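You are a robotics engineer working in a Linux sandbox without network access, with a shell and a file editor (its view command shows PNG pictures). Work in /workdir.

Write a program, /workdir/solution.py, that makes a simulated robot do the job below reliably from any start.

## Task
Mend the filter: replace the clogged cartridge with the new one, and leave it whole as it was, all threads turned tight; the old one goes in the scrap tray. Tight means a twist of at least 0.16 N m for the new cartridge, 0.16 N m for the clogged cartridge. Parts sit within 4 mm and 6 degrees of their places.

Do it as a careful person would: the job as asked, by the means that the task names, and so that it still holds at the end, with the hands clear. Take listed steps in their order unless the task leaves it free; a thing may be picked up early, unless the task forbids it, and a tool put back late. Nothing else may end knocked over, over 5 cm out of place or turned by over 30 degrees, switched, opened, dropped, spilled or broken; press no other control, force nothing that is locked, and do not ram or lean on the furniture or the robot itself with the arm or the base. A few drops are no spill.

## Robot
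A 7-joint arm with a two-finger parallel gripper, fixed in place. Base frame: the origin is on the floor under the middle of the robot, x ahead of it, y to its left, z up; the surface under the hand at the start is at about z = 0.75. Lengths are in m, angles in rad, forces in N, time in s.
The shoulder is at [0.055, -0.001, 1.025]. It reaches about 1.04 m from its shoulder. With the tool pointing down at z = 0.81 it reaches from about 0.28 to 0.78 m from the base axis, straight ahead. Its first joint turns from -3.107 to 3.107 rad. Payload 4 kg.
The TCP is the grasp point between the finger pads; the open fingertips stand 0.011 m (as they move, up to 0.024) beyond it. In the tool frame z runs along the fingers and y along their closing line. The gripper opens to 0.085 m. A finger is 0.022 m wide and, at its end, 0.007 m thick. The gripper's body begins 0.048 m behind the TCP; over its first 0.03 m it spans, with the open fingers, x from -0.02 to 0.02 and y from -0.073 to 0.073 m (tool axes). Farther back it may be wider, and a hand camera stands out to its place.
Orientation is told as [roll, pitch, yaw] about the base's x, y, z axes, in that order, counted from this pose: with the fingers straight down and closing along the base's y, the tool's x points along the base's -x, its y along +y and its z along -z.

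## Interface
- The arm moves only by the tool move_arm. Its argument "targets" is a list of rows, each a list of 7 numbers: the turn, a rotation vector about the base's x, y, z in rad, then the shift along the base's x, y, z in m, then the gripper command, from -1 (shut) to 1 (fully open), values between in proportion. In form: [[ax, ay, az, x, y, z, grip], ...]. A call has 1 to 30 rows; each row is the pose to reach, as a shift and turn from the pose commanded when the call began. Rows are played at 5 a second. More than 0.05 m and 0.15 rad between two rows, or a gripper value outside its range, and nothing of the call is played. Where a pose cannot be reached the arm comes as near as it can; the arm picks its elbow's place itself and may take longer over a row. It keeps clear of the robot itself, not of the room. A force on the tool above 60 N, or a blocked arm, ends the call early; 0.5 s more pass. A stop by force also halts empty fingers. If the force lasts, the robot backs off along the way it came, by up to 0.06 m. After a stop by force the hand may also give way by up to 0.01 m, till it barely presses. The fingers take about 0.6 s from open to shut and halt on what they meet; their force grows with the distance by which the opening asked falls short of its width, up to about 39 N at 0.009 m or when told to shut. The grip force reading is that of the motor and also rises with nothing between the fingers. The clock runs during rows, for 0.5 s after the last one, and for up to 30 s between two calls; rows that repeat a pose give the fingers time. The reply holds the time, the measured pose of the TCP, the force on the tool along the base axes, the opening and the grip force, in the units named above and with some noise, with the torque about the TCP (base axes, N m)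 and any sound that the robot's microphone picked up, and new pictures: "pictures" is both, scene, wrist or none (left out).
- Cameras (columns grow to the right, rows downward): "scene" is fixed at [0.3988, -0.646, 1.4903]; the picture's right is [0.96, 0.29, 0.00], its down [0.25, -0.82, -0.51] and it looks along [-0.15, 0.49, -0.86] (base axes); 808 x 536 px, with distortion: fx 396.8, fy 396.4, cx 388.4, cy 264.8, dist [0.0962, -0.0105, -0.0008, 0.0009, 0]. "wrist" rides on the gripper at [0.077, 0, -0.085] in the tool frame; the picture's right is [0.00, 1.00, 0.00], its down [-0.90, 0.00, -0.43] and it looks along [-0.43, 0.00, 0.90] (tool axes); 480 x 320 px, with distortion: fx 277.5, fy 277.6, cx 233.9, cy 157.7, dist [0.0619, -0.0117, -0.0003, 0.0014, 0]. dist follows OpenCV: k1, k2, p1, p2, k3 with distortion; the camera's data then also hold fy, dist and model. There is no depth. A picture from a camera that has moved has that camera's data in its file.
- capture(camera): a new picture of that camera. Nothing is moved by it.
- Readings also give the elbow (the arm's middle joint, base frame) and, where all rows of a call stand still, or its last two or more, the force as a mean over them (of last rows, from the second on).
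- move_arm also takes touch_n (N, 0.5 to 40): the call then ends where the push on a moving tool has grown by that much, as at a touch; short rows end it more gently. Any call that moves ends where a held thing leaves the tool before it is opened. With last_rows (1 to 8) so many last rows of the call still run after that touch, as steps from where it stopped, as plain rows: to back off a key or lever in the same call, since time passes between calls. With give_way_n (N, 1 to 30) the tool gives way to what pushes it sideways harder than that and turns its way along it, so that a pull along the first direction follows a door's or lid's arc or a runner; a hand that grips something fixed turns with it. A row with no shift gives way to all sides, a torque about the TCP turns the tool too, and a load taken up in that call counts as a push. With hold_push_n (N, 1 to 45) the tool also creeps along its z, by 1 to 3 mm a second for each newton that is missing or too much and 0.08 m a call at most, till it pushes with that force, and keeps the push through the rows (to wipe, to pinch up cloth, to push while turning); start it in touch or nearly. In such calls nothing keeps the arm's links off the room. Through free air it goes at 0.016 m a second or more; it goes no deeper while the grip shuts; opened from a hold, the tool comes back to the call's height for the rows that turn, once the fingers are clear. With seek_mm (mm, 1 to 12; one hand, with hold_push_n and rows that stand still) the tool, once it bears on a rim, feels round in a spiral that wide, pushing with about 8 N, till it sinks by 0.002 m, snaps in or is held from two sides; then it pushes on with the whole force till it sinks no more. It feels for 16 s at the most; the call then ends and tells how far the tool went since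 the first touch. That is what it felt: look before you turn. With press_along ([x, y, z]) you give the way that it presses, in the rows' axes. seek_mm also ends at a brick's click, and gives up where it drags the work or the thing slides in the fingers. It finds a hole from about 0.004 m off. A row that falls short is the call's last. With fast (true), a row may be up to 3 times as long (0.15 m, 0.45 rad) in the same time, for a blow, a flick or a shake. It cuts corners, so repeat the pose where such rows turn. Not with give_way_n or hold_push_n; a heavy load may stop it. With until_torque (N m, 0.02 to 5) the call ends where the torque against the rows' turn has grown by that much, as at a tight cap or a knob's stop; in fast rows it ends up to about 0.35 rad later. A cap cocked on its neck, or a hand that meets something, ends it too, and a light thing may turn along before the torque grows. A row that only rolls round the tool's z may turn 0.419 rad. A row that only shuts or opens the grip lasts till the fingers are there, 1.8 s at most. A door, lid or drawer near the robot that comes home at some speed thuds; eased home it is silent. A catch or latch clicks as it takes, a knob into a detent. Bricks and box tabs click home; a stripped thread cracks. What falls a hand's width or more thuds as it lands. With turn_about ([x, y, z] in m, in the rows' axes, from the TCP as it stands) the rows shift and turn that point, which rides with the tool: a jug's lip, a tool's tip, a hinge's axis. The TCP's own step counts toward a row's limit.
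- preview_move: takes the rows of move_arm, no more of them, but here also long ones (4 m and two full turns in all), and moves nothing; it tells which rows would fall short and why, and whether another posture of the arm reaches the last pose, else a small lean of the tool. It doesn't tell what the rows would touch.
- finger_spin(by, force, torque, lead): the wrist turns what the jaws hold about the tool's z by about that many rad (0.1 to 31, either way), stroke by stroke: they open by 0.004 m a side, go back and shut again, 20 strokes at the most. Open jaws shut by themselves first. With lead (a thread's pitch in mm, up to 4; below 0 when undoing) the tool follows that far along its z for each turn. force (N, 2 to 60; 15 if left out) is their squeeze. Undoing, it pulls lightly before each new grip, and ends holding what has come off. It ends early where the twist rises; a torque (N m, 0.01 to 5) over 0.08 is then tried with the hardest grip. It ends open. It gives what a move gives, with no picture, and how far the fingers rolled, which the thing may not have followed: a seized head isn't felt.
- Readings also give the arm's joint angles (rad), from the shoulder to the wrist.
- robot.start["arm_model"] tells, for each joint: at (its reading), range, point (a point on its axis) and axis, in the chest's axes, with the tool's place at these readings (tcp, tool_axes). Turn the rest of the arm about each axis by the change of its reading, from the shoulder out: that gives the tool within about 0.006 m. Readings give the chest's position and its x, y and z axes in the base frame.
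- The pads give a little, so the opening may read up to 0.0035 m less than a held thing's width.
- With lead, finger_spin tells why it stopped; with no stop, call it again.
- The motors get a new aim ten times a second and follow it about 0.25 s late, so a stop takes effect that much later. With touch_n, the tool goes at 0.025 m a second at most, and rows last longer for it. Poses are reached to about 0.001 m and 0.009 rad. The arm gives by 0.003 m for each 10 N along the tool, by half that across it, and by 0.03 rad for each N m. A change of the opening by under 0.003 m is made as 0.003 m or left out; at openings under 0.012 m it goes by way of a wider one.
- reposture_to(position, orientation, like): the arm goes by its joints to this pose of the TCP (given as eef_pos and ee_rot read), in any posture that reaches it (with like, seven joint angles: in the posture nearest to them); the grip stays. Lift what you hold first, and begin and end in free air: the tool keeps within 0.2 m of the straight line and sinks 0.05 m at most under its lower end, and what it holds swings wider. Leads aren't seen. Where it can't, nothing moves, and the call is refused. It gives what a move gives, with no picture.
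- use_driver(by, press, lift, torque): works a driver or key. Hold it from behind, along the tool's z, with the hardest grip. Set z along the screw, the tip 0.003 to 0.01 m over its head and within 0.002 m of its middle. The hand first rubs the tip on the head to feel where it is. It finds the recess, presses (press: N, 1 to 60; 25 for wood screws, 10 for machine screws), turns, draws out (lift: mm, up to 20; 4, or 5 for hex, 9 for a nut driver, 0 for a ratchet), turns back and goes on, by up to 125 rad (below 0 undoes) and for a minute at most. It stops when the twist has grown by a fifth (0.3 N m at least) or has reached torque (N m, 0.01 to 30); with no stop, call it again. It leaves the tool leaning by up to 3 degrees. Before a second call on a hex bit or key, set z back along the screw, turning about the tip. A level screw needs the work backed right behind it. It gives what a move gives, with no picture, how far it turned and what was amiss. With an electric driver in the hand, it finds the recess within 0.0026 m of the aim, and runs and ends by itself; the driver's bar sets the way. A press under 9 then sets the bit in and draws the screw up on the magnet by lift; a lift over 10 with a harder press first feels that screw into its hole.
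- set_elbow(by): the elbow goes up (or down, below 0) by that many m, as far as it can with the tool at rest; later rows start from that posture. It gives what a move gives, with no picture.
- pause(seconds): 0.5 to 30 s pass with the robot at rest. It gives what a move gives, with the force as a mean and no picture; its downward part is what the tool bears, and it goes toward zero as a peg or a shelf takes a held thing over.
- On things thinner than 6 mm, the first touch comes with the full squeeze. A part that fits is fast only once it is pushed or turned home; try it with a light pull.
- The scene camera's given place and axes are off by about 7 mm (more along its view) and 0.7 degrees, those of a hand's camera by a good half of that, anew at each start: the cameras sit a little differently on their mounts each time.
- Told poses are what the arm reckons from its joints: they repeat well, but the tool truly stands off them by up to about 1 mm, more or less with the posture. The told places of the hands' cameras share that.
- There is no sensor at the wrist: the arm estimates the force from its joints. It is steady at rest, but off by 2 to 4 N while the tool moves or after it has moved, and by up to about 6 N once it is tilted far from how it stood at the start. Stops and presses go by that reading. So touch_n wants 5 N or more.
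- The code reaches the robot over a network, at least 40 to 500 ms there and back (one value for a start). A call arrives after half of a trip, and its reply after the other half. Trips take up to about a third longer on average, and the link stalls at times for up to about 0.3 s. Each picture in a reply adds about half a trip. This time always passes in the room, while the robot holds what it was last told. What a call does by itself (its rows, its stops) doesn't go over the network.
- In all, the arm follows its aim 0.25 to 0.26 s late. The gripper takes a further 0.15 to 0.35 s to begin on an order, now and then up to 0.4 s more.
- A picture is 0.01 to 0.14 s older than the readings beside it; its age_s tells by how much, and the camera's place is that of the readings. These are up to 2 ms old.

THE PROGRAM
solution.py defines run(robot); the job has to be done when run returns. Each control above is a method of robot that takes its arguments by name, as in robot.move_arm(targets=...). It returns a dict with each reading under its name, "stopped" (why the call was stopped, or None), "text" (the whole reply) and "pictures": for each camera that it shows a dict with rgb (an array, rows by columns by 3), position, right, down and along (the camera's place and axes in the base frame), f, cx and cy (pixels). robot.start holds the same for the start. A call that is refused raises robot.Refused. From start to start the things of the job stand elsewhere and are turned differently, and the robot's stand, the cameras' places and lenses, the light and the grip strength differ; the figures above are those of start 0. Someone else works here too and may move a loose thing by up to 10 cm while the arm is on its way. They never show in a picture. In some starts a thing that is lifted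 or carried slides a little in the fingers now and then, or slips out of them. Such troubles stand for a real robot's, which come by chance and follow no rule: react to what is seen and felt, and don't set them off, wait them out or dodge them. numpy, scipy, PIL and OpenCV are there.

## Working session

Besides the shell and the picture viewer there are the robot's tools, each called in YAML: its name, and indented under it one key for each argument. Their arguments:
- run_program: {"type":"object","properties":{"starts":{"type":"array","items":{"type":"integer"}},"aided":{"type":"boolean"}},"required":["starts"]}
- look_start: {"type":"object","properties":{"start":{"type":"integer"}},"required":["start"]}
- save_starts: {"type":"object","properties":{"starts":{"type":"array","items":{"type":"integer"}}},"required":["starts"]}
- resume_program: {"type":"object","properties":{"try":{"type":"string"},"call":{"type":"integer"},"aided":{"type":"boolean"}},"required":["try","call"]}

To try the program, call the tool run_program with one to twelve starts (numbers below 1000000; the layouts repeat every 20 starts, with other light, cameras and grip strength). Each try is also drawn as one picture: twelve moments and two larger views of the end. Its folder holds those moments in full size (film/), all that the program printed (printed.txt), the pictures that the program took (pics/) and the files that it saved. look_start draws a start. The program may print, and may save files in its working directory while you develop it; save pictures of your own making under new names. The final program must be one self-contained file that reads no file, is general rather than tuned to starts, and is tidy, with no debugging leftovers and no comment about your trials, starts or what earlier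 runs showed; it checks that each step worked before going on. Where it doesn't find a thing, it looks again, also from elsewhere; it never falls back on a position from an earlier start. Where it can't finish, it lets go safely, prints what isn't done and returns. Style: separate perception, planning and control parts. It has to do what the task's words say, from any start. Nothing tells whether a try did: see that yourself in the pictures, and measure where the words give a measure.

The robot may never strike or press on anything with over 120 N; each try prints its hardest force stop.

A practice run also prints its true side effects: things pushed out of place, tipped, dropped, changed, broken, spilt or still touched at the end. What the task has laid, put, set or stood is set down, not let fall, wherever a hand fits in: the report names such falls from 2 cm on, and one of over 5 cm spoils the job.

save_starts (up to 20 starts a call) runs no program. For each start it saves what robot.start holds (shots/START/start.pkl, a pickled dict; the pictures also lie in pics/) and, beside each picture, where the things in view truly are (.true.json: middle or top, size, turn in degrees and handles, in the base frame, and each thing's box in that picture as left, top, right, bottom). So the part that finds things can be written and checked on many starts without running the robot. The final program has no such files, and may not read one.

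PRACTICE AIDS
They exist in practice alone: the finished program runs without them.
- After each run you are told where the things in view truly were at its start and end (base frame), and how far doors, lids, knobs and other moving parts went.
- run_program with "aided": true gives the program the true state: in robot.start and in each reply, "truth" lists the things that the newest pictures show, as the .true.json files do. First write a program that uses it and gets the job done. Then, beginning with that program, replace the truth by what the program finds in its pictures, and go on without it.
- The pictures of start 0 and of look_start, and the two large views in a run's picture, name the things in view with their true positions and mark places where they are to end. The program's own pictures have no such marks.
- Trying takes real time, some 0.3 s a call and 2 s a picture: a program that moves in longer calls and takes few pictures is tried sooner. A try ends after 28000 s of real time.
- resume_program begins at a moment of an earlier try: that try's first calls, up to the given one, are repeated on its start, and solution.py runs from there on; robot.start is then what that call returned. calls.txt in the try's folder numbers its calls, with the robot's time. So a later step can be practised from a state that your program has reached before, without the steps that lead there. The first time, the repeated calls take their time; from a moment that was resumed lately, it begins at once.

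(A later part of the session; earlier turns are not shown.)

```bash
cd /workdir; cat src/a_head.py src/e_arm.py
```

```text
"""Replace the clogged cartridge of a clay water filter.

The new cartridge is stood upright, the lid is set aside, the clogged cartridge is
unscrewed and stood in the scrap tray, the new one is screwed on tight and the lid
is put back.  The file has four parts: geometry, perception, planning and control.
"""
from contextlib import suppress
from copy import copy
from dataclasses import dataclass, replace
from itertools import product

import cv2
import numpy as np
from scipy.optimize import least_squares
from scipy.spatial.transform import Rotation

# =============================================================================
# Geometry
# =============================================================================

TABLE_Z = 0.75
UP = np.array([0.0, 0.0, 1.0])
TOOL_DOWN = np.diag([-1.0, 1.0, -1.0])
MAX_OPENING = 0.085

SHOULDER = np.array([0.055, 0.0, 1.025])
UPPER_ARM, FOREARM, HAND_LENGTH = 0.421, 0.314, 0.309
MAX_REACH = 0.722                       # from the shoulder to the wrist
CAMERA_AT = np.array([0.077, 0.0, -0.085])
CAMERA_AXIS = np.array([-0.431, 0.0, 0.902])
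CAMERA_SLANT = np.arcsin(0.431)


def unit(v):
    return v / np.maximum(np.linalg.norm(v, axis=-1, keepdims=True), 1e-12)


def wrap(angle):
    return (angle + np.pi) % (2 * np.pi) - np.pi


def turn(rotvec):
    return Rotation.from_rotvec(rotvec).as_matrix()


def turn_between(a, b):
    """Rotation vector, in base axes, that takes orientation a to orientation b."""
    return Rotation.from_matrix(b @ a.T).as_rotvec()


def bearing(angle):
    angle = np.asarray(angle, float)
    return np.stack([np.cos(angle), np.sin(angle), np.zeros_like(angle)], -1)


def at_height(xy, z):
    xy = np.asarray(xy, float)[..., :2]
    return np.concatenate([xy, np.broadcast_to(z, xy.shape[:-1])[..., None]], -1)


def apart(a, b):
    """Distance in the plane of the table."""
    return np.linalg.norm(np.asarray(a)[..., :2] - np.asarray(b)[..., :2], axis=-1)


def azimuth(point):
    point = np.asarray(point)
    return np.arctan2(point[..., 1] - SHOULDER[1], point[..., 0] - SHOULDER[0])


def tool_axes(heading, lean=0.0):
    """Tool down with its camera facing the heading, the fingers leant that way."""
    return turn(UP * heading) @ turn([0.0, -lean, 0.0]) @ TOOL_DOWN


def swing_and_heading(axes):
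    """Splits a tool orientation into a tilt about a level axis and a heading."""
    pivot = np.cross(-UP, axes[:, 2])
    swing = unit(pivot) * np.arctan2(np.linalg.norm(pivot), -axes[2, 2])
    upright = turn(-swing) @ axes
    return swing, np.arctan2(-upright[1, 0], -upright[0, 0])


@dataclass
class Pose:
    p: np.ndarray
    R: np.ndarray

    def shifted(self, by):
        return Pose(self.p + by, self.R)

    def advanced(self, by):
        return self.shifted(by * self.R[:, 2])

    @property
    def wrist(self):
        return self.p - HAND_LENGTH * self.R[:, 2]

    def moved(self, twist):
        """Shifted by the twist's first three numbers and turned by its last three."""
        return Pose(self.p + twist[:3], turn(twist[3:]) @ self.R)

    def place(self, points):
        return self.p + points @ self.R.T

    def compose(self, other):
        return Pose(self.place(other.p), self.R @ other.R)

    def inverse(self):
        return Pose(-self.p @ self.R, self.R.T)


def upright(xy, z=TABLE_Z, yaw=0.0):
    return Pose(at_height(xy, z), turn(UP * yaw))


def ring(radius, z, count=48):
    return at_height(radius * bearing(np.arange(count) * 2 * np.pi / count), z)


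def fingertip_depth(opening):
    """How far the fingertips stand beyond the TCP."""
    return 0.024 - 0.013 * (opening / MAX_OPENING) ** 3


# The parts, each in a frame whose origin is the middle of its foot.
POT_RADIUS, POT_FOOT_RADIUS, POT_HEIGHT = 0.097, 0.080, 0.140
BOWL_HEIGHTS, BOWL_RADII = (0.012, 0.055, POT_HEIGHT), (0.068, 0.081, 0.084)
LID_HEIGHT, LID_DOME, LID_EDGE, LID_PLUG = 0.053, 0.027, 0.013, 0.008
KNOB_WIDTH = 0.036
SEAT_HEIGHT, STUD_HEIGHT = 0.021, 0.032
WASHER_RADIUS, STUD_RADIUS = 0.016, 0.006
CARTRIDGE_LENGTH, BODY_RADIUS, CAP_RADIUS, CAP_LENGTH = 0.107, 0.025, 0.027, 0.018
TRAY_HALF, TRAY_HEIGHT, TRAY_FLOOR = np.array([0.075, 0.065]), 0.035, 0.004
LEAFLET_HALF, LEAFLET_HEIGHT, LEAFLET_LEAN, LEAFLET_DEPTH = 0.21, 0.265, 0.135, 0.195
RIM_Z = TABLE_Z + POT_HEIGHT
LID_ON_Z = RIM_Z - LID_PLUG
SEAT_Z = TABLE_Z + SEAT_HEIGHT
THREAD_LENGTH, THREAD_PITCH, THREAD_ANGLE = 0.005, 0.0018, 6 * np.pi


def lying(middle, yaw):
    """A cartridge on its side, its round end towards yaw."""
    R = turn(UP * yaw) @ turn([0.0, np.radians(92), 0.0])
    return Pose(at_height(middle, TABLE_Z + 0.026) - R[:, 2] * CARTRIDGE_LENGTH / 2, R)


def middle_of(cartridge):
    return cartridge.advanced(CARTRIDGE_LENGTH / 2).p


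def tilt_of(part):
    return np.arccos(np.clip(part.R[2, 2], -1, 1))


def stands(part):
    return tilt_of(part) < 0.1


def leans(part):
    return not stands(part) and abs(part.R[2, 2]) > 0.12


def righted(part):
    """The part swung upright about its foot by the shortest way."""
    return Pose(part.p, turn(-swing_and_heading(part.R @ TOOL_DOWN)[0]) @ part.R)


def settled(part, floor):
    """How a part comes to rest when it is let go in this pose just over a floor."""
    if tilt_of(part) < 0.45:
        return upright(part.p, floor)
    yaw = np.arctan2(part.R[1, 2], part.R[0, 2])
    return lying(middle_of(part), yaw).shifted(UP * (floor - TABLE_Z))


def prism_gap(across, above):
    """Signed distance to a solid, from the distances to its side and to its end."""
    return (np.hypot(np.maximum(across, 0), np.maximum(above, 0))
            + np.minimum(np.maximum(across, above), 0))


def cartridge_gap(cartridge, points):
    local = cartridge.inverse().place(points)
    radial, along = np.hypot(local[..., 0], local[..., 1]), local[..., 2]
    body = prism_gap(radial - BODY_RADIUS + 0.012,
                     np.maximum(along - CARTRIDGE_LENGTH + 0.012, 0.012 - along)) - 0.012
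    return np.minimum(body, prism_gap(radial - CAP_RADIUS, np.maximum(along - CAP_LENGTH, -along)))


def table_margin(table, points):
    """How far inside the table's edge the points lie."""
    inward = unit(np.roll(table, -1, 0) - table) @ np.array([[0.0, 1.0], [-1.0, 0.0]])
    inward *= np.sign(((table.mean(0) - table) * inward).sum(1))[:, None]
    return (np.asarray(points)[..., :2] @ inward.T - (table * inward).sum(1)).min(-1)


def pot_gap(pot, points):
    off, high = apart(points, pot.p), points[..., 2] - TABLE_Z
    hollow = np.minimum(np.interp(high, BOWL_HEIGHTS, BOWL_RADII) - off, high - BOWL_HEIGHTS[0])
    wall = np.interp(high, (0.0, 0.05), (POT_FOOT_RADIUS, POT_RADIUS))
    return np.min([np.maximum(prism_gap(off - wall, high - POT_HEIGHT), hollow),
                   prism_gap(off - WASHER_RADIUS, high - SEAT_HEIGHT),
                   prism_gap(off - STUD_RADIUS, high - STUD_HEIGHT)], axis=0)


def lid_gap(lid, points):
    local = lid.inverse().place(points)
    off, high = np.hypot(local[..., 0], local[..., 1]), local[..., 2]
    dome = np.interp(off, (0.0, POT_RADIUS), (LID_DOME + 0.003, LID_EDGE + 0.003))
    return np.minimum(prism_gap(off - POT_RADIUS, np.maximum(high - dome, -high)),
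                      prism_gap(off - KNOB_WIDTH / 2, np.maximum(high - LID_HEIGHT, -high)))


def tray_gap(tray, points):
    local = tray.inverse().place(points)
    off = prism_gap(*np.moveaxis(np.abs(local[..., :2]) - TRAY_HALF, -1, 0))
    hollow = np.minimum(-off - 0.005, local[..., 2] - TRAY_FLOOR)
    return np.maximum(prism_gap(off, local[..., 2] - TRAY_HEIGHT), hollow)


def leaflet_gap(leaflet, points):
    x, y, high = np.moveaxis(leaflet.inverse().place(points), -1, 0)
    face = (high * LEAFLET_LEAN - y * LEAFLET_HEIGHT) / np.hypot(LEAFLET_LEAN, LEAFLET_HEIGHT)
    return prism_gap(np.abs(x) - LEAFLET_HALF,
                     np.max([face, -y, y - LEAFLET_DEPTH, high - LEAFLET_HEIGHT], 0))


@dataclass
class Layout:
    """Where things are; None for what is in the hand, on the stud or not known."""
    table: np.ndarray = None
    pot: Pose = None
    lid: Pose = None
    tray: Pose = None
    leaflet: Pose = None
    new: Pose = None
    old: Pose = None

    @property
    def lid_is_aside(self):
        return self.lid is not None and stands(self.lid) and self.lid.p[2] < TABLE_Z + 0.01

    def in_pot(self, point):
        return apart(point, self.pot.p) < BOWL_RADII[-1]

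    def in_tray(self, point):
        return bool(self.tray) and np.all(np.abs(self.tray.inverse().place(point)[:2]) < TRAY_HALF)

    def rests_in_tray(self, cartridge):
        return not leans(cartridge) and all(self.in_tray(cartridge.advanced(along).p)
                                            for along in (0.0, CARTRIDGE_LENGTH))

    def floor(self, point):
        """Height of what a thing at this place would rest on."""
        return TABLE_Z + max(BOWL_HEIGHTS[0] * self.in_pot(point), TRAY_FLOOR * self.in_tray(point))

    def gap(self, points):
        """Distance from the points to the nearest thing on the table."""
        things = ((self.pot, pot_gap), (self.lid, lid_gap), (self.tray, tray_gap),
                  (self.leaflet, leaflet_gap), (self.new, cartridge_gap), (self.old, cartridge_gap))
        return np.min([gap(thing, points) for thing, gap in things if thing], axis=0)

    def floor_gap(self, places):
        return np.min([self.gap(at_height(places, TABLE_Z + z)) for z in (0.002, 0.026)], axis=0)



# =============================================================================
# Control
# =============================================================================

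class Trouble(Exception):
    """A step did not go as planned."""


class Slip(Trouble):
    """What the fingers held has left them."""


def in_steps(start, poses, step):
    """The way through the poses, in steps short enough for one row each."""
    rows = []
    for pose in poses:
        shift, spin = pose.p - start.p, turn_between(start.R, pose.R)
        count = int(max(np.linalg.norm(shift) / step, np.linalg.norm(spin) / 0.135)) + 1
        rows += [start.moved(np.append(shift, spin) * (i + 1) / count) for i in range(count)]
        start = pose
    return rows


class Arm:
    """The robot's controls in terms of poses and openings."""

    def __init__(self, robot):
        self.robot, self.reading = robot, robot.start
        self.asked = MAX_OPENING

    @property
    def pose(self):
        R = Rotation.from_euler("xyz", self.reading["ee_rot"]).as_matrix() @ TOOL_DOWN
        return Pose(np.array(self.reading["eef_pos"], float), R)

    @property
    def width(self):
        return self.reading["grip_width"]

    @property
    def roll(self):
        return self.reading["joint angles"][6]

    def is_at(self, pose, near=0.003):
        here = self.pose
        return (np.linalg.norm(here.p - pose.p) < near
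                and np.linalg.norm(turn_between(here.R, pose.R)) < 10 * near)

    def holds(self, width):
        return self.asked == 0.0 and width - 0.005 < self.width < width + 0.007

    def rows(self, poses):
        start, grip = self.pose, 2 * self.asked / MAX_OPENING - 1
        return np.array([[*turn_between(start.R, pose.R), *(pose.p - start.p), grip]
                         for pose in poses]).tolist()

    def play(self, poses, **options):
        """Plays one call's rows; gives the reason if it did not end as it should."""
        width = self.width
        self.reading = self.robot.move_arm(targets=self.rows(poses), **options)
        stop = self.reading["stopped"] or "out of reach" * ("out of reach" in self.reading["text"])
        if self.asked == 0.0 and (self.width < width - 0.008 or "left the tool" in stop):
            self.asked = self.width
            raise Slip("a part has slipped out of the fingers")
        return stop

    def follow(self, poses, step=0.035, **options):
        """Runs through the poses; gives the reason if the arm stopped on the way."""
        while poses:
            rows = in_steps(self.pose, poses, step)
            turns = [np.linalg.norm(turn_between(self.pose.R, row.R)) for row in rows[:28]]
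            count = next((i for i, angle in enumerate(turns) if angle > 2.8), len(turns))
            stop = self.play(rows[:count] + [rows[count - 1]] * 2, **options)
            if stop:
                return stop
            poses = rows[count:]
        return None

    def move(self, poses, step=0.035):
        stop = self.follow(poses, step)
        if not stop and not self.is_at(poses[-1]):
            stop = self.follow(poses[-1:], 0.01)
        if stop or not self.is_at(poses[-1], 0.006):
            raise Trouble(f"the arm did not get where it was sent ({stop or 'out of reach'})")

    def feel_towards(self, goal, expected=0.0, touch=6.0):
        """Moves straight at the goal until it touches; gives the distance left.

        A touch that comes sooner than expected is felt for again, to rule out a false one.
        """
        left = np.linalg.norm(goal.p - self.pose.p)
        for _ in range(4):
            stop = self.follow([goal], 0.004, touch_n=touch)
            before, left = left, np.linalg.norm(goal.p - self.pose.p)
            if not stop or left < expected + 0.003 or before - left < 0.002:
                break
        return left

    def set_opening(self, opening):
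        self.asked = opening
        self.reading = self.robot.move_arm(targets=self.rows([self.pose] * 3))

    def reposture(self, pose):
        self.reading = self.robot.reposture_to(
            position=pose.p.tolist(),
            orientation=Rotation.from_matrix(pose.R @ TOOL_DOWN).as_euler("xyz").tolist(),
            like=arm_posture(pose.p, pose.R)[3].tolist())

    def raise_elbow(self):
        """Brings the elbow back up if it has swung out while the hand turned."""
        if abs(self.reading["joint angles"][2]) > 0.8:
            before = self.reading["joint angles"]
            self.reading = self.robot.set_elbow(by=0.3)
            note('elbow', before, self.reading["joint angles"], self.reading["stopped"])

    def spin(self, by, **options):
        """Turns what the fingers hold along its thread; gives the angle and why it ended early."""
        self.reading = self.robot.finger_spin(by=by, force=30, lead=np.sign(by) * 1000 * THREAD_PITCH,
                                              **options)
        self.asked = 0.0 if self.width < 2 * BODY_RADIUS + 0.003 else min(self.width, MAX_OPENING)
        note('spin', self.reading['fingers rolled'], self.reading['stopped'], self.pose.p)
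        return self.reading["fingers rolled"], self.reading["stopped"] or ""

    def is_anchored(self):
        """Pulls lightly on what the fingers hold; it stays lifted if it is free."""
        start = self.pose
        self.follow([start.shifted(UP * 0.012)], 0.002, touch_n=7)
        anchored = self.pose.p[2] - start.p[2] < 0.004
        note('pull', anchored, self.pose.p - start.p, self.reading['force'])
        if anchored and not self.is_at(start, 0.001):
            self.follow([start], 0.002)
        return anchored

    def picture(self):
        return self.robot.capture(camera="wrist")["pictures"]["wrist"]
```

```bash
cd /workdir; cat src/d_plan.py
```

```text
def hand_balls(opening):
    """The hand as balls (x, y, z, radius) in the tool frame; the fingertips come first."""
    tip, half = fingertip_depth(opening), opening / 2
    balls = [(x, s * (half + y), tip, 0.0) for s in (-1, 1) for x in (-0.011, 0.0, 0.011)
             for y in (0.0, 0.007)]
    for s in (-1, 1):
        balls += [(x, s * (half + 0.005), tip - 0.02, 0.005) for x in (-0.006, 0.006)]
        balls += [(0, s * (half + 0.014), tip - 0.042, 0.014),
                  (0, s * (half + 0.011), tip - 0.065, 0.021), (0, s * 0.04, -0.08, 0.026),
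                  (0.058, s * 0.026, -0.155, 0.024)]
    balls += [(x, 0, -0.06, 0.012) for x in (-0.01, 0.01)]
    balls += [(0, 0, z, 0.044) for z in np.arange(-0.11, -0.3, -0.04)]
    balls += [(0.079, 0, -0.097, 0.023), (-0.044, 0, -0.097, 0.023), (-0.044, 0, -0.115, 0.023)]
    return np.array(balls, float)


FINGERTIPS = 12


def cartridge_balls(held):
    centres = np.vstack([ring(0.018, 0.009, 8), np.outer([0.035, 0.06, 0.083], UP)])
    return np.column_stack([held.place(centres), [0.011] * 8 + [0.026] * 3])


def lid_balls(held):
    centres = held.place(np.vstack([ring(r, 0.012, 24) for r in (0.04, POT_RADIUS - 0.01)]))
    return np.column_stack([centres, np.full(len(centres), 0.012)])


def placed(p, R, balls):
    return p[..., None, :] + balls[:, :3] @ np.swapaxes(R, -1, -2)


def room(layout, p, R, balls):
    """Least gap between the arm, at one pose or many, and the things and the table."""
    _, wrist, elbow, _ = arm_posture(p, R)
    along = np.array([0.0, 0.25, 0.5])[:, None]
    centres = np.concatenate([placed(p, R, balls), wrist[..., None, :] * (1 - along)
                              + elbow[..., None, :] * along], -2)
    radii = np.append(balls[:, 3], [0.06] * len(along))
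    over_table = centres[..., FINGERTIPS + 4:, 2] - TABLE_Z - radii[FINGERTIPS + 4:]
    return np.minimum((layout.gap(centres) - radii).min(-1), over_table.min(-1) + 0.012)


def pose_cost(layout, p, R, balls):
    """0 for a pose with room to spare and an easy posture; inf for one that will not do."""
    effort = strain(p, R)
    cost = np.full(effort.shape, np.inf)
    able = effort < 1.0
    space = room(layout, p[able], R[able], balls)
    cost[able] = np.where(space > -0.004, effort[able] ** 2 + 3 * ramp(space, 0.03, 0.005) ** 2
                          + 30 * ramp(space, 0.005, -0.004), np.inf)
    return cost


def stacked(poses):
    return np.array([pose.p for pose in poses]), np.array([pose.R for pose in poses])


def plan_transit(layout, a, b, balls, roll, lowest):
    """The lowest way up, across and down from a to b that keeps clear, or None."""
    best, best_cost = None, np.inf
    for straighten in (False, True):
        for rise in np.append(np.arange(0.0, 0.17, 0.015), (0.19, 0.23)):
            z = max(min(a.p[2], b.p[2]), lowest) + rise
            stops = [within_reach(Pose(at_height(end.p, max(z, end.p[2])), end.R), 0.0)
                     for end in (a, b)]
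            if straighten:
                stops[1:1] = [within_reach(Pose(stop.p, tool_axes(swing_and_heading(stop.R)[1])))
                              for stop in stops]
            stops, path = [a, *stops, b], []
            for leg, (start, end) in enumerate(zip(stops, stops[1:]), 1):
                if np.linalg.norm(end.p - start.p) + np.abs(end.R - start.R).max() > 1e-4:
                    path += route(start, end, roll if 2 * leg == len(stops) else None)
            p, R = stacked([a, *path, b])
            space, effort = room(layout, p, R, balls), strain(p, R, free_roll=True)
            to_ends = [np.linalg.norm(p - end.p, axis=1)
                       + 0.1 * np.abs(R - end.R).max((1, 2)) for end in (a, b)]
            wanted = np.min([np.full(len(p), 0.02), space[0] - 0.003 + 0.15 * to_ends[0],
                             space[-1] - 0.003 + 0.15 * to_ends[1]], axis=0)
            rolls = np.abs(np.unwrap(np.append(roll, arm_posture(p, R)[3][:, 6])))[1:]
            overdone = max(effort.max() - max(1.05, effort[0] + 0.1),
                           rolls.max() - max(2.9, rolls[0] + 0.2), 0.0)
            cost = max((wanted - space).max(), 0.0) + 0.03 * overdone
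            if cost == 0.0:
                return path or [b]
            if cost < best_cost and space.min() > min(space[0], space[-1], 0.008) - 0.003:
                best, best_cost = path or [b], cost
    return best


def plan_heading(layout, points, balls, roll=0.0):
    """A heading for the tool, pointing down, that serves at all of the points.

    Of the good ones, it is that which brings the last joint nearest to the given roll.
    """
    offsets = np.linspace(-2.1, 2.1, 15)
    headings = azimuth(np.mean(points, axis=0)) + np.pi + offsets
    cost = 0.05 * np.abs(offsets - roll)
    for point in points:
        poses = [within_reach(Pose(point, tool_axes(heading))) for heading in headings]
        cost += np.minimum(pose_cost(layout, *stacked(poses), balls), 100.0)
    return headings[cost.argmin()]


def free_places(layout, margin, space, step=0.02):
    places = grid(layout.pot.p, 0.5, step)
    places = places[(table_margin(layout.table, places) > margin)
                    & (np.abs(apart(places, SHOULDER) - 0.49) < 0.2)]
    return places[layout.floor_gap(places) > space]


def plan_lid_place(layout):
    """A place on the table for the lid, or None."""
    layout = replace(layout, lid=None)
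    places = free_places(layout, 0.045, POT_RADIUS + 0.008, step=0.01)
    if not len(places):
        return None
    cost = (2 * ramp(table_margin(layout.table, places), 0.11, 0.045) ** 2
            + 2 * ramp(layout.floor_gap(places) - POT_RADIUS, 0.04, 0.008) ** 2
            + 2 * ramp(apart(places, SHOULDER), 0.6, 0.69) + ramp(apart(places, SHOULDER), 0.36, 0.29)
            + apart(places, layout.pot.p))
    return upright(places[cost.argmin()])


def best_poses(p, R, cost):
    return [Pose(p[i], R[i]) for i in np.argsort(cost)[:30] if np.isfinite(cost[i])]


def standing_tilt(held):
    """The tool's tilt from straight down when the held part stands upright."""
    return np.arccos(np.clip(-held.R[2, 2], -1, 1))


def plan_upright(layout, tool, held, foot):
    """Tool poses, the best first, that have the held part upright on a point.

    A part that is held from above keeps its heading unless there is no room for that.
    """
    R = righted(tool.compose(held)).R
    yaws = np.radians(np.arange(-180, 180, 15))
    p, R = stacked([Pose(foot, turn(UP * yaw) @ R).compose(held.inverse()) for yaw in yaws])
    cost = pose_cost(layout, p, R, hand_balls(0.072)) + 0.2 * np.abs(yaws)
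    if standing_tilt(held) < TOP_GRIP_TILT:
        cost = np.minimum(cost, 100.0) + 2 * np.abs(yaws)
    return best_poses(p, R, cost)


@dataclass
class Grasp:
    tool: Pose
    opening: float
    held: Pose                          # the part in the tool frame
    cost: float = 0.0


def top_grasp(part, grip, heading):
    tool = Pose(part.advanced(grip).p, tool_axes(heading))
    return Grasp(tool, MAX_OPENING, tool.inverse().compose(part))


def knob_grasps(lid):
    """Grasps of the knob of a tilted lid."""
    grasps = []
    for heading, pitch in product(np.radians(np.arange(0, 360, 15)), np.radians([-25, -12, 0, 12, 25])):
        in_lid = Pose(UP * (KNOB_GRIP + 0.005 * abs(pitch)), tool_axes(heading, pitch))
        grasps.append(Grasp(lid.compose(in_lid), 0.07, in_lid.inverse(), 2 * abs(pitch)))
    return grasps


def side_grasps(cartridge, pitches, rolls, skews, stations, play=0.02, backs=(0.002,)):
    """Grasps across a cartridge that lies or leans, at stations along it.

    The fingers are pitched towards its cap, rolled about its axis, and skewed about the
    vertical (all in degrees); on shutting they turn it by the skew.  They are opened with
    some play, and the TCP stays back from the axis.
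    """
    yaw = np.arctan2(-cartridge.R[1, 2], -cartridge.R[0, 2])
    closed, grasps = hand_balls(0.06), []
    for pitch, roll, skew, flip in np.radians(list(product(pitches, rolls, skews, (0, 180)))):
        turned = turn(UP * skew) @ cartridge.R
        axis = turned[:, 2]
        R = turn(axis * roll) @ tool_axes(yaw + skew, pitch) @ turn(UP * flip)
        outward = turn(axis * roll) @ unit(UP - axis[2] * axis)
        spare = min(play, 0.012) if abs(roll) > 0.2 or axis[2] > 0.3 else play
        opening = min(0.052 / np.cos(skew) + 0.04 * abs(np.tan(skew)) + spare, MAX_OPENING)
        tips = np.vstack([hand_balls(w)[:FINGERTIPS, :3] for w in (opening, 2 * BODY_RADIUS)]) @ R.T
        for station, least_back in product(stations, backs):
            point = cartridge.advanced(station).p
            back = max((TABLE_Z + 0.003 - point[2] - tips[:, 2].min()) / outward[2], least_back)
            bite = -(tips[FINGERTIPS:] @ outward).min() - back
            tool = Pose(point + back * outward, R)
            held = tool.inverse().compose(Pose(point - station * axis, turned))
            cost = (3 * ramp(bite, 0.016, 0.005) ** 2 + abs(roll) + 5 * abs(skew)
                    + 8 * abs(station - 0.066))
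            if bite > 0.005 and (cartridge_gap(held, closed[:, :3]) - closed[:, 3]).min() > 0.002:
                grasps.append(Grasp(tool, opening, held, float(cost)))
    return grasps


def rate_grasps(layout, grasps, lift=0.0):
    """The grasps that can be made and lifted, with the cost of their poses added."""
    rated = []
    for opening in {grasp.opening for grasp in grasps}:
        group = [grasp for grasp in grasps if grasp.opening == opening]
        p, R = stacked([grasp.tool for grasp in group])
        costs = np.max([pose_cost(layout, p + shift, R, hand_balls(opening))
                        for shift in (0.0, -STAND_OFF * R[..., 2], lift * UP)], axis=0)
        rated += [replace(g, cost=g.cost + c) for g, c in zip(group, costs) if np.isfinite(c)]
    return rated


def spread_over(places, tool, z):
    """The tool's pose, given for a thing at the origin, for every place and many yaws."""
    spins = turn(np.outer(np.radians(np.arange(0, 360, 15)), UP))
    p = at_height(places, z)[:, None] + spins @ tool.p
    return p.reshape(-1, 3), np.tile(spins @ tool.R, (len(places), 1, 1))


def plan_stand(layout, held, near):
    """Tool poses, the best first, that stand a held cartridge on the table."""
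    places = free_places(layout, 0.05, CAP_RADIUS + 0.025)
    lid_place = None if layout.lid_is_aside else plan_lid_place(layout)
    if not len(places):
        return []
    extra = (ramp(table_margin(layout.table, places), 0.13, 0.05) ** 2 + apart(places, near)
             + 2 * ramp(layout.floor_gap(places), 0.085, 0.05) ** 2
             + 3 * ramp(apart(places, SHOULDER), 0.62, 0.69) + ramp(apart(places, SHOULDER), 0.4, 0.3))
    if lid_place:
        extra += 5 * ramp(apart(places, lid_place.p), POT_RADIUS + 0.085, POT_RADIUS + 0.05)
    p, R = spread_over(places, held.inverse(), TABLE_Z)
    cost = pose_cost(layout, p, R, hand_balls(0.072)) + np.repeat(extra, len(p) // len(places))
    return best_poses(p, R, cost)


def plan_lay(layout, held, near):
    """Tool poses, the best first, that lay a held cartridge where it can be grasped well."""
    places = free_places(layout, 0.07, CAP_RADIUS + 0.015)
    if not len(places):
        return []
    model = lying([0.0, 0.0], np.pi).shifted(-UP * TABLE_Z)
    sides = [Pose(model.p, model.R @ turn(UP * a)).compose(held.inverse())
             for a in np.radians(np.arange(0, 360, 2))]
    p, R = spread_over(places, min(sides, key=lambda tool: abs(tool.R[2, 1]) + tool.R[2, 2]), TABLE_Z)
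    cost = pose_cost(layout, p, R, hand_balls(0.072))
    regrasps = side_grasps(model.shifted(UP * TABLE_Z), (35, 45), (0,), (0,), (0.075,))
    cost += np.min([pose_cost(layout, *spread_over(places, g.tool, 0.0), hand_balls(g.opening))
                    for g in regrasps], axis=0)
    ends = [spread_over(places, Pose(model.advanced(s).p * [1, 1, 0], np.eye(3)), TABLE_Z)[0]
            for s in (0.0, CARTRIDGE_LENGTH)]
    cost += np.repeat(apart(places, near), len(p) // len(places))
    for end in ends:
        cost += (10 * ramp(layout.floor_gap(end), 0.06, 0.03) ** 2
                 + 2 * ramp(table_margin(layout.table, end), 0.12, 0.04) ** 2)
    return best_poses(p, R, cost)


def plan_cartridge_grasp(layout, cartridge, failed):
    """The best grasp of a cartridge, or None.

    Those that let it be stood up are preferred, those like the failed tool poses avoided.
    """
    if stands(cartridge):
        point = cartridge.advanced(TOP_GRIP).p
        return top_grasp(cartridge, TOP_GRIP,
                         plan_heading(layout, [point], hand_balls(MAX_OPENING), roll=0.9))
    pitches, rolls = np.arange(-50, 56, 7.5), (-28, -22, -15, -8, 0, 8, 15, 22, 28)
    in_pot = layout.in_pot(middle_of(cartridge))
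    if cartridge.R[2, 2] > 0.3:
        grasps = side_grasps(cartridge, pitches, rolls, (0,), (0.035, 0.05, 0.062, 0.075, 0.085))
    elif in_pot:
        grasps = side_grasps(cartridge, range(-30, 31, 6), range(-24, 25, 4), (0,),
                             np.arange(0.02, 0.09, 0.005), play=0.005, backs=(0.006, 0.013))
    else:
        grasps = side_grasps(cartridge, pitches, rolls, (-26, -14, 0, 14, 26), (0.05, 0.062, 0.075))
    grasps = rate_grasps(layout, grasps, POT_HEIGHT * in_pot)
    for grasp in grasps:
        tilt = standing_tilt(grasp.held)
        grasp.cost += (2.5 + 0.5 * abs(tilt - np.pi / 2) if tilt > MAX_STANDING_TILT
                       else 1.5 * ramp(tilt, np.radians(48), MAX_STANDING_TILT) ** 2)
        grasp.cost += 3 * sum(np.linalg.norm(turn_between(tool.R, grasp.tool.R)) < 0.25
                              and apart(tool.p, grasp.tool.p) < 0.03 for tool in failed)
    return min(grasps, key=lambda grasp: grasp.cost, default=None)


ROLLING_OPENING, ROLLING_DISTANCE = 0.016, 0.02


def plan_roll(layout, cartridge):
    """How to roll a lying cartridge into the open under the fingertips, or None.

    Gives the tool's pose at the first touch and the cartridge's shift.
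    """
    if stands(cartridge) or leans(cartridge) or layout.in_pot(middle_of(cartridge)):
        return None
    axis = cartridge.place(np.outer(np.linspace(0.01, CARTRIDGE_LENGTH - 0.01, 7), UP))
    balls, strokes = hand_balls(ROLLING_OPENING), []
    for side, lean, flip in product((-1, 1), np.radians([0, 8, 16, 24]), (0.0, np.pi)):
        way = side * unit(np.cross(UP, cartridge.R[:, 2]))
        shift = ROLLING_DISTANCE * way
        R = tool_axes(np.arctan2(way[1], way[0]), -lean) @ turn(UP * flip)
        tool = Pose(middle_of(cartridge) + 0.45 * shift, R).advanced(
            -BODY_RADIUS - fingertip_depth(ROLLING_OPENING))
        gain = layout.gap(axis + 2 * shift).min() - max(layout.gap(axis - 2 * shift).min(), 0.0)
        cost = pose_cost(layout, *stacked([tool, tool.shifted(2 * shift), tool.advanced(-0.05)]),
                         balls).max() + 3 * lean - 100 * gain
        if np.isfinite(cost) and gain > 0.003 and table_margin(layout.table, axis + shift).min() > 0.02:
            strokes.append((cost, tool, shift))
    return min(strokes, key=lambda stroke: stroke[0])[1:] if strokes else None


def plan_lid_grasp(layout, lid, heading):
    """The best grasp of the lid, or None; if it lies flat, that with the given heading."""
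    if stands(lid):
        return top_grasp(lid, KNOB_GRIP, heading)
    return min(rate_grasps(layout, knob_grasps(lid), 0.05), key=lambda g: g.cost, default=None)
```

```bash
cd /workdir; cat src/f_job.py
```

```text
# Stances of the camera: bearing from the pot, distance from the shoulder, lean and height.
OVERVIEWS = ((0.0, 0.40, 0.05), (0.38, 0.52, -0.05), (0.0, 0.55, -0.3), (-0.45, 0.55, -0.15))
LOW_VIEWS = ((-0.7, 0.42, -0.15, 1.17), (-0.25, 0.42, -0.3, 1.17), (0.25, 0.42, -0.3, 1.17),
             (0.7, 0.42, -0.15, 1.17))
LABELS = {"lid": "the lid", "new": "the new cartridge", "old": "the clogged cartridge"}
WIDTHS = {"lid": KNOB_WIDTH, "new": 2 * BODY_RADIUS, "old": 2 * BODY_RADIUS}
TIGHTENING = 0.22                       # N m, with a margin over the 0.16 asked for
OVER_RIM = RIM_Z + 0.022                # a load's lowest point when it passes over the pot


def overview(direction, aside=0.0, radius=0.40, lean=0.05, height=1.33):
    eye = at_height(SHOULDER + radius * bearing(direction + aside), height)
    return within_reach(camera_pose(eye, direction + aside + np.pi, lean - CAMERA_SLANT))


def need(found, complaint):
    if found is None:
        raise Trouble(complaint)
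    return found


@dataclass
class Load:
    """What the fingers hold: its name in the layout and its pose in the tool frame."""
    name: str
    held: Pose

    @property
    def shape(self):
        if self.name == "lid":
            return LID_SHAPE
        cap, body = cartridge_shape(MATERIALS[self.name])
        return [body] if standing_tilt(self.held) < 0.4 else [cap, body]

    @property
    def balls(self):
        return lid_balls(self.held) if self.name == "lid" else cartridge_balls(self.held)

    def lowest(self, tool):
        pieces = [(None, ring(0.08, 0.0))] if self.name == "lid" else cartridge_shape(NEW)
        return min(tool.compose(self.held).place(corners)[:, 2].min() for _, corners in pieces)


class Scout:
    """Moves the hand about the table and keeps track of where things are."""

    def __init__(self, robot):
        self.arm, self.scene = Arm(robot), robot.start["pictures"]["scene"]
        self.optics, self.layout = Optics(np.zeros(6)), Layout()
        self.load = None
        self.sightings = {}             # the views in which each part was last found

    def way_to(self, goal):
        arm = self.arm
        balls = np.vstack([hand_balls(arm.width)] + ([self.load.balls] if self.load else []))
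        lowest = TABLE_Z if self.load else TABLE_Z + CARTRIDGE_LENGTH + 0.04
        return plan_transit(self.layout, arm.pose, goal, balls, arm.roll, lowest)

    def travel(self, *goals):
        """Goes to the first of the goals to which there is a way, and gives its number."""
        self.arm.raise_elbow()
        for index, goal in enumerate(goals):
            way = self.way_to(goal)
            if way:
                self.arm.move(way, 0.02 if self.load else 0.035)
                return index
        raise Trouble("there is no clear way for the arm")

    def hover(self, point, heading):
        self.travel(within_reach(Pose(point, tool_axes(heading))))

    def rise(self, by):
        if by > 0.002:
            self.arm.move([within_reach(self.arm.pose.shifted(UP * by), 0.0)], 0.015)

    def look(self):
        return View(self.arm.picture(), self.optics, self.arm.pose, self.arm.width)

    def look_around(self, stances=OVERVIEWS):
        views = []
        for stance in stances:
            self.travel(overview(azimuth(self.layout.pot.p), *stance))
            views.append(self.look())
        return views

    def find_filter(self):
        arm = self.arm
        guess, _ = guess_disc([View(self.scene, Optics(np.zeros(6)))], LID_ON_Z + LID_EDGE,
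                              arm.pose.p, 0.7)
        sweep = azimuth(arm.pose.p) + np.array([0.0, 0.7, -0.7, 1.4, -1.4])
        for direction in ([azimuth(guess.p)] if guess else []) + list(sweep):
            arm.reposture(overview(direction))
            arm.move([overview(direction)])
            lid = find_round([self.look()], LID_ON_SHAPE, LID_ON_Z,
                             SHOULDER + 0.53 * bearing(direction), 0.4, least=0.4)
            if lid:
                return lid
        raise Trouble("the filter is nowhere to be seen")

    def survey(self):
        """Calibrates the hand camera on the lid and maps the table."""
        arm, lid = self.arm, self.find_filter()
        direction = azimuth(lid.p)
        poses = [overview(direction, *stance) for stance in OVERVIEWS]
        poses += [within_reach(looking_at(lid.p + UP * LID_DOME, 0.21, direction + np.pi + side))
                  for side in (1.6, -1.6)]
        shots = []
        for pose in poses:
            arm.move(route(arm.pose, pose, arm.roll))
            shots.append((arm.picture(), self.optics, arm.pose, arm.width))
        lid, support = calibrate([View(*shot) for shot in shots], lid)
        note('calib', support, self.optics.mount, lid=lid)
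        if support < 0.7:
            raise Trouble("the views of the lid do not agree")
        views, pot = [View(*shot) for shot in shots[:len(OVERVIEWS)]], upright(lid.p)
        leaflet = find_leaflet(views, pot)
        things = [np.vstack([lid.place(LID_SHAPE[0][1]), pot.place(ring(0.08, 0.0))])]
        things += [leaflet.place(LEAFLET_SHAPE[0][1])] if leaflet else []
        self.layout = Layout(find_table(views, pot, things), pot, lid, leaflet=leaflet)
        self.spot_tray(views)
        self.spot("new", views)

    def spot_tray(self, views):
        layout = replace(self.layout, tray=None, new=None, old=None)
        places = grid(layout.pot.p, 0.5, 0.012)
        places = places[(table_margin(layout.table, places) > 0.02)
                        & (layout.floor_gap(places) > 0.04)]
        tray = find_tray(views, places)
        self.layout.tray = tray or self.layout.tray
        return tray

    def spot(self, name, views):
        """Notes where the views show the lid or a cartridge; None if they do not."""
        prior = getattr(self.layout, name)
        if prior and leans(prior):
            views = views + self.sightings[name][:len(OVERVIEWS)]
        found = (find_lid(views, self.layout.pot, prior) if name == "lid"
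                 else find_cartridge(views, name, self.layout))
        self.sightings[name] = views
        setattr(self.layout, name, found)
        return found

    def locate(self, name):
        """Where the lid or a cartridge is; if that is not known, it is sought from many sides."""
        layout = self.layout
        part = getattr(layout, name)
        if part is None:
            views = self.look_around()
            self.spot_tray(views)
            part = self.spot(name, views)
            if name != "lid" and layout.lid_is_aside and (part is None or layout.in_pot(part.p)):
                part = self.spot(name, [self.look_into_pot(roll) for roll in (-1.5, 1.5)])
        return need(part or self.spot(name, self.look_around(LOW_VIEWS)),
                    f"{LABELS[name]} is not to be seen")

    def look_into_pot(self, roll=0.0):
        """Measures anew where the open pot stands, and gives the view into it."""
        layout = self.layout
        for _ in range(3):
            expected = layout.pot
            self.hover(at_height(expected.p, RIM_Z + 0.115), azimuth(expected.p) + np.pi + roll)
            view = self.look()
            layout.pot = need(find_round([view], POT_SHAPE, TABLE_Z, expected.p, 0.13),
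                              "the pot is not to be seen")
            if apart(layout.pot.p, expected.p) < 0.01:
                return view
        raise Trouble("the pot is never where it was seen")

    def on_stud(self, name):
        view = self.look_into_pot()
        return find_on_stud(view, name, self.layout.pot)


class Handler(Scout):
    """Takes things and sets them down."""

    def __init__(self, robot):
        super().__init__(robot)
        self.failed_grasps = []
        self.lid_heading = 0.0

    def check_load(self):
        """Looks how the load sits in the fingers, and gives the view past it."""
        if not self.arm.holds(WIDTHS[self.load.name]):
            raise Slip(f"{LABELS[self.load.name]} has left the fingers")
        view = self.look()
        self.load.held = find_held(view, self.load.shape, self.load.held) or self.load.held
        view.hide(self.arm.pose.compose(self.load.held).place(
            np.vstack([ring(CAP_RADIUS + 0.004, z) for z in (-0.005, CARTRIDGE_LENGTH)])))
        return view

    def take(self, name, grasp):
        arm = self.arm
        self.failed_grasps.append(grasp.tool)
        setattr(self.layout, name, None)
        arm.move([grasp.tool.advanced(-0.04)], 0.015)
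        left = arm.feel_towards(grasp.tool, touch=8.0)
        note('take', left)
        if left > 0.005:
            raise Trouble("something is in the way of the fingers")
        arm.set_opening(0.0)
        if not arm.holds(WIDTHS[name]):
            raise Trouble(f"the fingers did not close on {LABELS[name]}")
        self.failed_grasps.pop()
        self.load = Load(name, grasp.held)

    def lift(self):
        """Lifts the load off what it rests on, and right out of the pot if it is in there."""
        arm, load, layout = self.arm, self.load, self.layout
        if load.name == "lid" or not layout.in_pot(arm.pose.p):
            self.rise(0.025 if load.name == "lid" else 0.015)
        elif arm.is_anchored():
            self.load = None
            raise Trouble(f"{LABELS[load.name]} is stuck in the pot")
        else:
            inward = at_height(layout.pot.p - middle_of(arm.pose.compose(load.held)), 0.0)
            arm.move([arm.pose.shifted(0.3 * inward + 0.015 * UP)], 0.01)
            self.rise(OVER_RIM - load.lowest(arm.pose))

    def roll_clear(self, name, tool, shift):
        """Rolls a lying cartridge a little way under the fingertips."""
        arm, cartridge = self.arm, getattr(self.layout, name)
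        arm.set_opening(ROLLING_OPENING)
        self.travel(tool.advanced(-0.05))
        setattr(self.layout, name, None)
        left = arm.feel_towards(tool.advanced(0.01), 0.01)
        note('roll', left)
        if not 0.002 < left < 0.018:
            raise Trouble(f"{LABELS[name]} is not felt where it was seen")
        arm.follow([arm.pose.shifted(2 * shift)], 0.003, hold_push_n=8)
        arm.move([arm.pose.advanced(-0.05)], 0.005)
        setattr(self.layout, name, cartridge.shifted(shift))

    def choose_grasp(self, name):
        """Gives a part's pose and its best grasp; a cartridge that is hemmed in is rolled clear."""
        for rolls_left in (3, 2, 1, 0):
            part, around = self.locate(name), replace(self.layout, **{name: None})
            grasp = (plan_lid_grasp(around, part, self.lid_heading) if name == "lid"
                     else plan_cartridge_grasp(around, part, self.failed_grasps))
            hemmed_in = name != "lid" and (grasp is None or grasp.cost > 12)
            stroke = hemmed_in and rolls_left and plan_roll(around, part)
            if not stroke:
                return part, need(grasp, f"there is no way to grasp {LABELS[name]}")
            self.roll_clear(name, *stroke)
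            self.spot(name, [self.look()])

    def pick_up(self, name):
        """Takes the lid or a cartridge from wherever it is, after a close look at it."""
        for looks in range(1, 6):
            planned, grasp = self.choose_grasp(name)
            note('grasp', grasp.cost, np.degrees(standing_tilt(grasp.held)), grasp.opening)
            self.arm.set_opening(grasp.opening)
            self.travel(within_reach(grasp.tool.advanced(-0.09 if name == "lid" else -0.075), 0.0))
            seen = self.spot(name, [self.look()])
            if not seen:
                continue
            aligned = Pose(seen.p, turn(np.cross(planned.R[:, 2], seen.R[:, 2])) @ planned.R)
            tool = aligned.compose(planned.inverse()).compose(grasp.tool)
            if max(np.linalg.norm(tool.p - grasp.tool.p),
                   np.linalg.norm(seen.R[:, 2] - planned.R[:, 2]) / 12) < 0.004 + 0.002 * looks:
                self.take(name, replace(grasp, tool=tool))
                self.lift()
                return
        raise Trouble(f"{LABELS[name]} is never where it was seen")

    def lower_onto(self, z, tolerance):
        """Lowers the load until it bears, which has to be about at height z, and lets go."""
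        arm, load, beyond = self.arm, self.load, 0.02
        goal = arm.pose.shifted(-UP * (load.lowest(arm.pose) - z + beyond))
        left = arm.feel_towards(goal, beyond)
        note('down', left - beyond)
        if left < 0.002 or not arm.holds(WIDTHS[load.name]):
            raise Trouble(f"{LABELS[load.name]} found nothing to bear on")
        if left > beyond + tolerance:
            raise Trouble(f"something lies where {LABELS[load.name]} was to go")
        setattr(self.layout, load.name, settled(arm.pose.compose(load.held), z))
        self.load = None
        arm.set_opening(0.072)
        arm.move([within_reach(arm.pose.advanced(-0.06), 0.0)], 0.015)

    def set_down(self, goals, z=TABLE_Z, tolerance=0.018):
        """Sets the load down at the first of the tool poses to which there is a way."""
        goals, planned = [goal.shifted(UP * 0.03) for goal in goals], self.load.held
        goal = goals[self.travel(*goals)]
        self.check_load()
        corrected = goal.compose(planned).compose(self.load.held.inverse())
        if np.linalg.norm(turn_between(goal.R, corrected.R)) < 0.06:
            corrected = goal.shifted(goal.R @ (planned.p - self.load.held.p))
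        self.arm.move([within_reach(corrected, 0.0)], 0.01)
        self.lower_onto(z, tolerance)

    def set_upright(self, foot, tolerance=0.018):
        goals = plan_upright(self.layout, self.arm.pose, self.load.held, foot)
        self.set_down(goals, foot[2], tolerance)

    def put_aside(self):
        """Sets the load on a free part of the table, upright if that can be done."""
        self.check_load()
        held, here = self.load.held, self.arm.pose.p
        if self.load.name == "lid":
            self.set_upright(need(plan_lid_place(self.layout), "there is no room for the lid").p)
            return
        goals = []
        if standing_tilt(held) < MAX_STANDING_TILT + 0.05:
            goals = plan_stand(self.layout, held, here)
        self.set_down(goals or plan_lay(self.layout, held, here))

    def take_to_stand(self, name, tilt):
        """Takes a cartridge, anew if need be, so that the tool tilts no more when it stands."""
        for _ in range(5):
            self.pick_up(name)
            if standing_tilt(self.load.held) < tilt:
                return
            self.put_aside()
        raise Trouble(f"{LABELS[name]} could not be got upright")

    def withdraw(self):
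        """Takes the empty hand up and out of the way."""
        arm, self.load = self.arm, None
        if arm.width > 0.02:
            arm.set_opening(min(max(arm.width + 0.015, 0.066), MAX_OPENING))
        arm.follow([within_reach(arm.pose.advanced(-0.05), 0.0)], 0.015)
        self.rise(RIM_Z + 0.08 - arm.pose.p[2])
        arm.set_opening(MAX_OPENING)

    def recover(self):
        """Frees the hand after trouble, letting nothing fall."""
        if self.load and self.arm.holds(WIDTHS[self.load.name]):
            self.lift()
            self.put_aside()
        else:
            self.withdraw()

    def give_up(self):
        """Puts a load that is still in the hand straight down, and withdraws."""
        arm = self.arm
        if self.load and arm.holds(WIDTHS[self.load.name]):
            arm.feel_towards(Pose(at_height(arm.pose.p, TABLE_Z), arm.pose.R))
        self.withdraw()


class Job(Handler):
    """The steps of the repair; each looks how things stand, so it can be tried again."""

    def __init__(self, robot):
        super().__init__(robot)
        self.wound = THREAD_ANGLE       # how far the cartridge on the stud is screwed on

    def stand_new_up(self):
        if not stands(self.locate("new")):
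            self.take_to_stand("new", MAX_STANDING_TILT + 0.05)
            self.put_aside()

    def open_filter(self):
        layout = self.layout
        lid = self.locate("lid")
        if not layout.lid_is_aside:
            place = need(plan_lid_place(layout), "there is no room for the lid")
            knobs = [at_height(layout.pot.p, LID_ON_Z), lid.p, place.p] + UP * KNOB_GRIP
            self.lid_heading = plan_heading(replace(layout, lid=None), knobs, hand_balls(MAX_OPENING))
            self.pick_up("lid")
            self.put_aside()

    def unscrew(self, name, cartridge):
        """Undoes a cartridge, in short strokes near the thread's end, and lifts it out."""
        arm = self.arm
        self.take(name, top_grasp(cartridge, TOP_GRIP, swing_and_heading(arm.pose.R)[1]))
        load, self.load = self.load, None
        for _ in range(20):
            if not arm.holds(WIDTHS[name]):
                raise Trouble(f"the fingers have lost {LABELS[name]}")
            if not arm.is_anchored():
                self.load, self.wound = load, 0.0
                self.rise(OVER_RIM + 0.004 - load.lowest(arm.pose))
                return
            self.wound += arm.spin(-float(np.clip(self.wound - 2.5, 1.1, 8.2)))[0]
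            arm.set_opening(0.0)
        raise Trouble(f"{LABELS[name]} does not come off")

    def remove_old(self):
        layout = self.layout
        self.arm.set_opening(MAX_OPENING)
        need(layout.tray or self.spot_tray(self.look_around()), "the tray is not to be seen")
        old = self.on_stud("old")
        if old:
            self.unscrew("old", old)
        elif layout.rests_in_tray(self.locate("old")):
            return
        else:
            self.take_to_stand("old", MAX_STANDING_TILT + 0.05)
        self.put_in_tray()

    def hover_over_tray(self, roll=0.0):
        point = self.layout.tray.p + UP * (TRAY_FLOOR + TOP_GRIP)
        self.hover(point + UP * 0.09, plan_heading(self.layout, [point], hand_balls(0.072), roll))

    def put_in_tray(self):
        layout = self.layout
        for roll in (0.0, 1.4, -1.4, 0.0):
            expected = layout.tray
            self.hover_over_tray(roll)
            if self.spot_tray([self.check_load()]) and apart(layout.tray.p, expected.p) < 0.02:
                break
        else:
            self.put_aside()
            layout.tray = None
            raise Trouble("the tray is not where it was seen")
        self.set_upright(layout.tray.p + UP * TRAY_FLOOR)
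        self.hover_over_tray()
        old = self.spot("old", [self.look()])
        if not (old and layout.rests_in_tray(old)):
            raise Trouble("the clogged cartridge is not seen in the tray")

    def over_stud(self, height):
        """The tool pose that has the held cartridge that far above the thread's start."""
        foot = self.arm.pose.compose(self.load.held)
        R = righted(foot).R if tilt_of(foot) > 0.04 else foot.R
        point = at_height(self.layout.pot.p, SEAT_Z + THREAD_LENGTH + height)
        return Pose(point, R).compose(self.load.held.inverse())

    def lower_over_stud(self):
        """Brings the held cartridge down until its thread bears on that of the stud."""
        arm, layout = self.arm, self.layout
        for _ in range(3):
            expected = layout.pot
            heading = azimuth(expected.p) + np.pi + 1.8
            self.hover(at_height(expected.p, OVER_RIM + TOP_GRIP) + 0.035 * bearing(heading), heading)
            layout.pot = need(find_stud([self.check_load()], expected.p, 0.12),
                              "the stud is not to be seen")
            if apart(layout.pot.p, expected.p) < 0.02:
                break
        arm.move([within_reach(self.over_stud(OVER_RIM - SEAT_Z - THREAD_LENGTH), 0.0),
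                  self.over_stud(0.07), self.over_stud(0.025)], 0.015)
        self.check_load()
        arm.move([self.over_stud(0.02)], 0.005)
        goal = self.over_stud(0.0)
        arm.feel_towards(goal.shifted(-UP * 0.008), 0.014)
        note('stud touch', arm.pose.p - goal.p)
        arm.play([arm.pose] * 6, hold_push_n=6)
        if arm.pose.p[2] - goal.p[2] > 0.003:
            stop = arm.play([arm.pose] * 3, hold_push_n=8, seek_mm=7)
            note('seek', arm.pose.p - goal.p, stop)

    def start_thread(self):
        """Turns the cartridge half a turn without letting go, and tries whether it holds."""
        arm, held = self.arm, self.load.held
        for _ in range(2):
            foot = arm.pose.compose(held)
            arm.follow([Pose(foot.p, turn(-UP * angle) @ foot.R).compose(held.inverse())
                        for angle in np.arange(1, 7) * 0.3], hold_push_n=6)
        if not (arm.holds(WIDTHS["new"]) and arm.is_anchored()):
            raise Trouble("the new cartridge does not take on its thread")
        self.load, self.wound = None, 3.6
        straight = Pose(at_height(self.layout.pot.p, SEAT_Z + THREAD_LENGTH + TOP_GRIP),
                        tool_axes(swing_and_heading(arm.pose.R)[1]))
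        if not arm.is_at(straight, 0.004):
            note('regrip', arm.pose.p - straight.p)
            arm.set_opening(0.072)
            arm.move([straight], 0.005)

    def tighten(self):
        """Screws the cartridge on until the torque is met twice with no turning in between."""
        for _ in range(8):
            rolled, stop = self.arm.spin(20.0, torque=TIGHTENING)
            self.wound += rolled
            if "torque" in stop and rolled < 0.1:
                note('wound', self.wound)
                if self.wound < THREAD_ANGLE - 2.5:
                    raise Trouble("the new cartridge jams before it is home")
                return
        raise Trouble("the new cartridge does not turn tight")

    def fit_new(self):
        self.arm.set_opening(MAX_OPENING)
        new = self.on_stud("new")
        if new:
            self.unscrew("new", new)
        else:
            self.take_to_stand("new", TOP_GRIP_TILT)
        self.lower_over_stud()
        self.start_thread()
        self.tighten()
        self.withdraw()
        need(self.on_stud("new"), "the new cartridge is not seen on the stud")

    def close_filter(self):
        layout = self.layout
        self.open_filter()
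        self.look_into_pot()
        self.pick_up("lid")
        self.set_upright(at_height(layout.pot.p, LID_ON_Z), tolerance=0.005)
        self.rise(0.03)
        lid = need(self.spot("lid", [self.look()]), "the lid is not seen on the pot")
        note('final', lid.p - layout.pot.p)
        if apart(lid.p, layout.pot.p) > 0.003 or not stands(lid):
            raise Trouble("the lid does not sit in the middle")


def attempt(job, step, errors):
    """Runs a step, freeing the hand and trying again after trouble.

    Gives None when the step is done, else the trouble that has come too often.
    """
    troubles = []
    while True:
        try:
            if troubles:
                job.recover()
            step()
            return None
        except errors as trouble:
            note('TROUBLE', trouble); print('TROUBLE', CALLS[0], trouble)
            troubles.append(str(trouble))
            patience = 10 if isinstance(trouble, Slip) else 4
            if troubles.count(str(trouble)) == patience or len(troubles) == 16:
                return trouble


def run(robot):
    job, errors = Job(robot), (Trouble, robot.Refused)
    steps = [("find the parts", job.survey),
             ("stand the new cartridge up", job.stand_new_up),
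             ("take the lid off", job.open_filter),
             ("put the clogged cartridge in the scrap tray", job.remove_old),
             ("screw the new cartridge on tight", job.fit_new),
             ("put the lid back", job.close_filter)]
    for index, (_, step) in enumerate(steps):
        trouble = attempt(job, step, errors)
        if trouble:
            for clear_up in (job.recover, job.give_up):
                with suppress(*errors):
                    clear_up()
                    break
            print(f"Not done: {'; '.join(name for name, _ in steps[index:])} ({trouble}).")
            return
    print("Done.")
```

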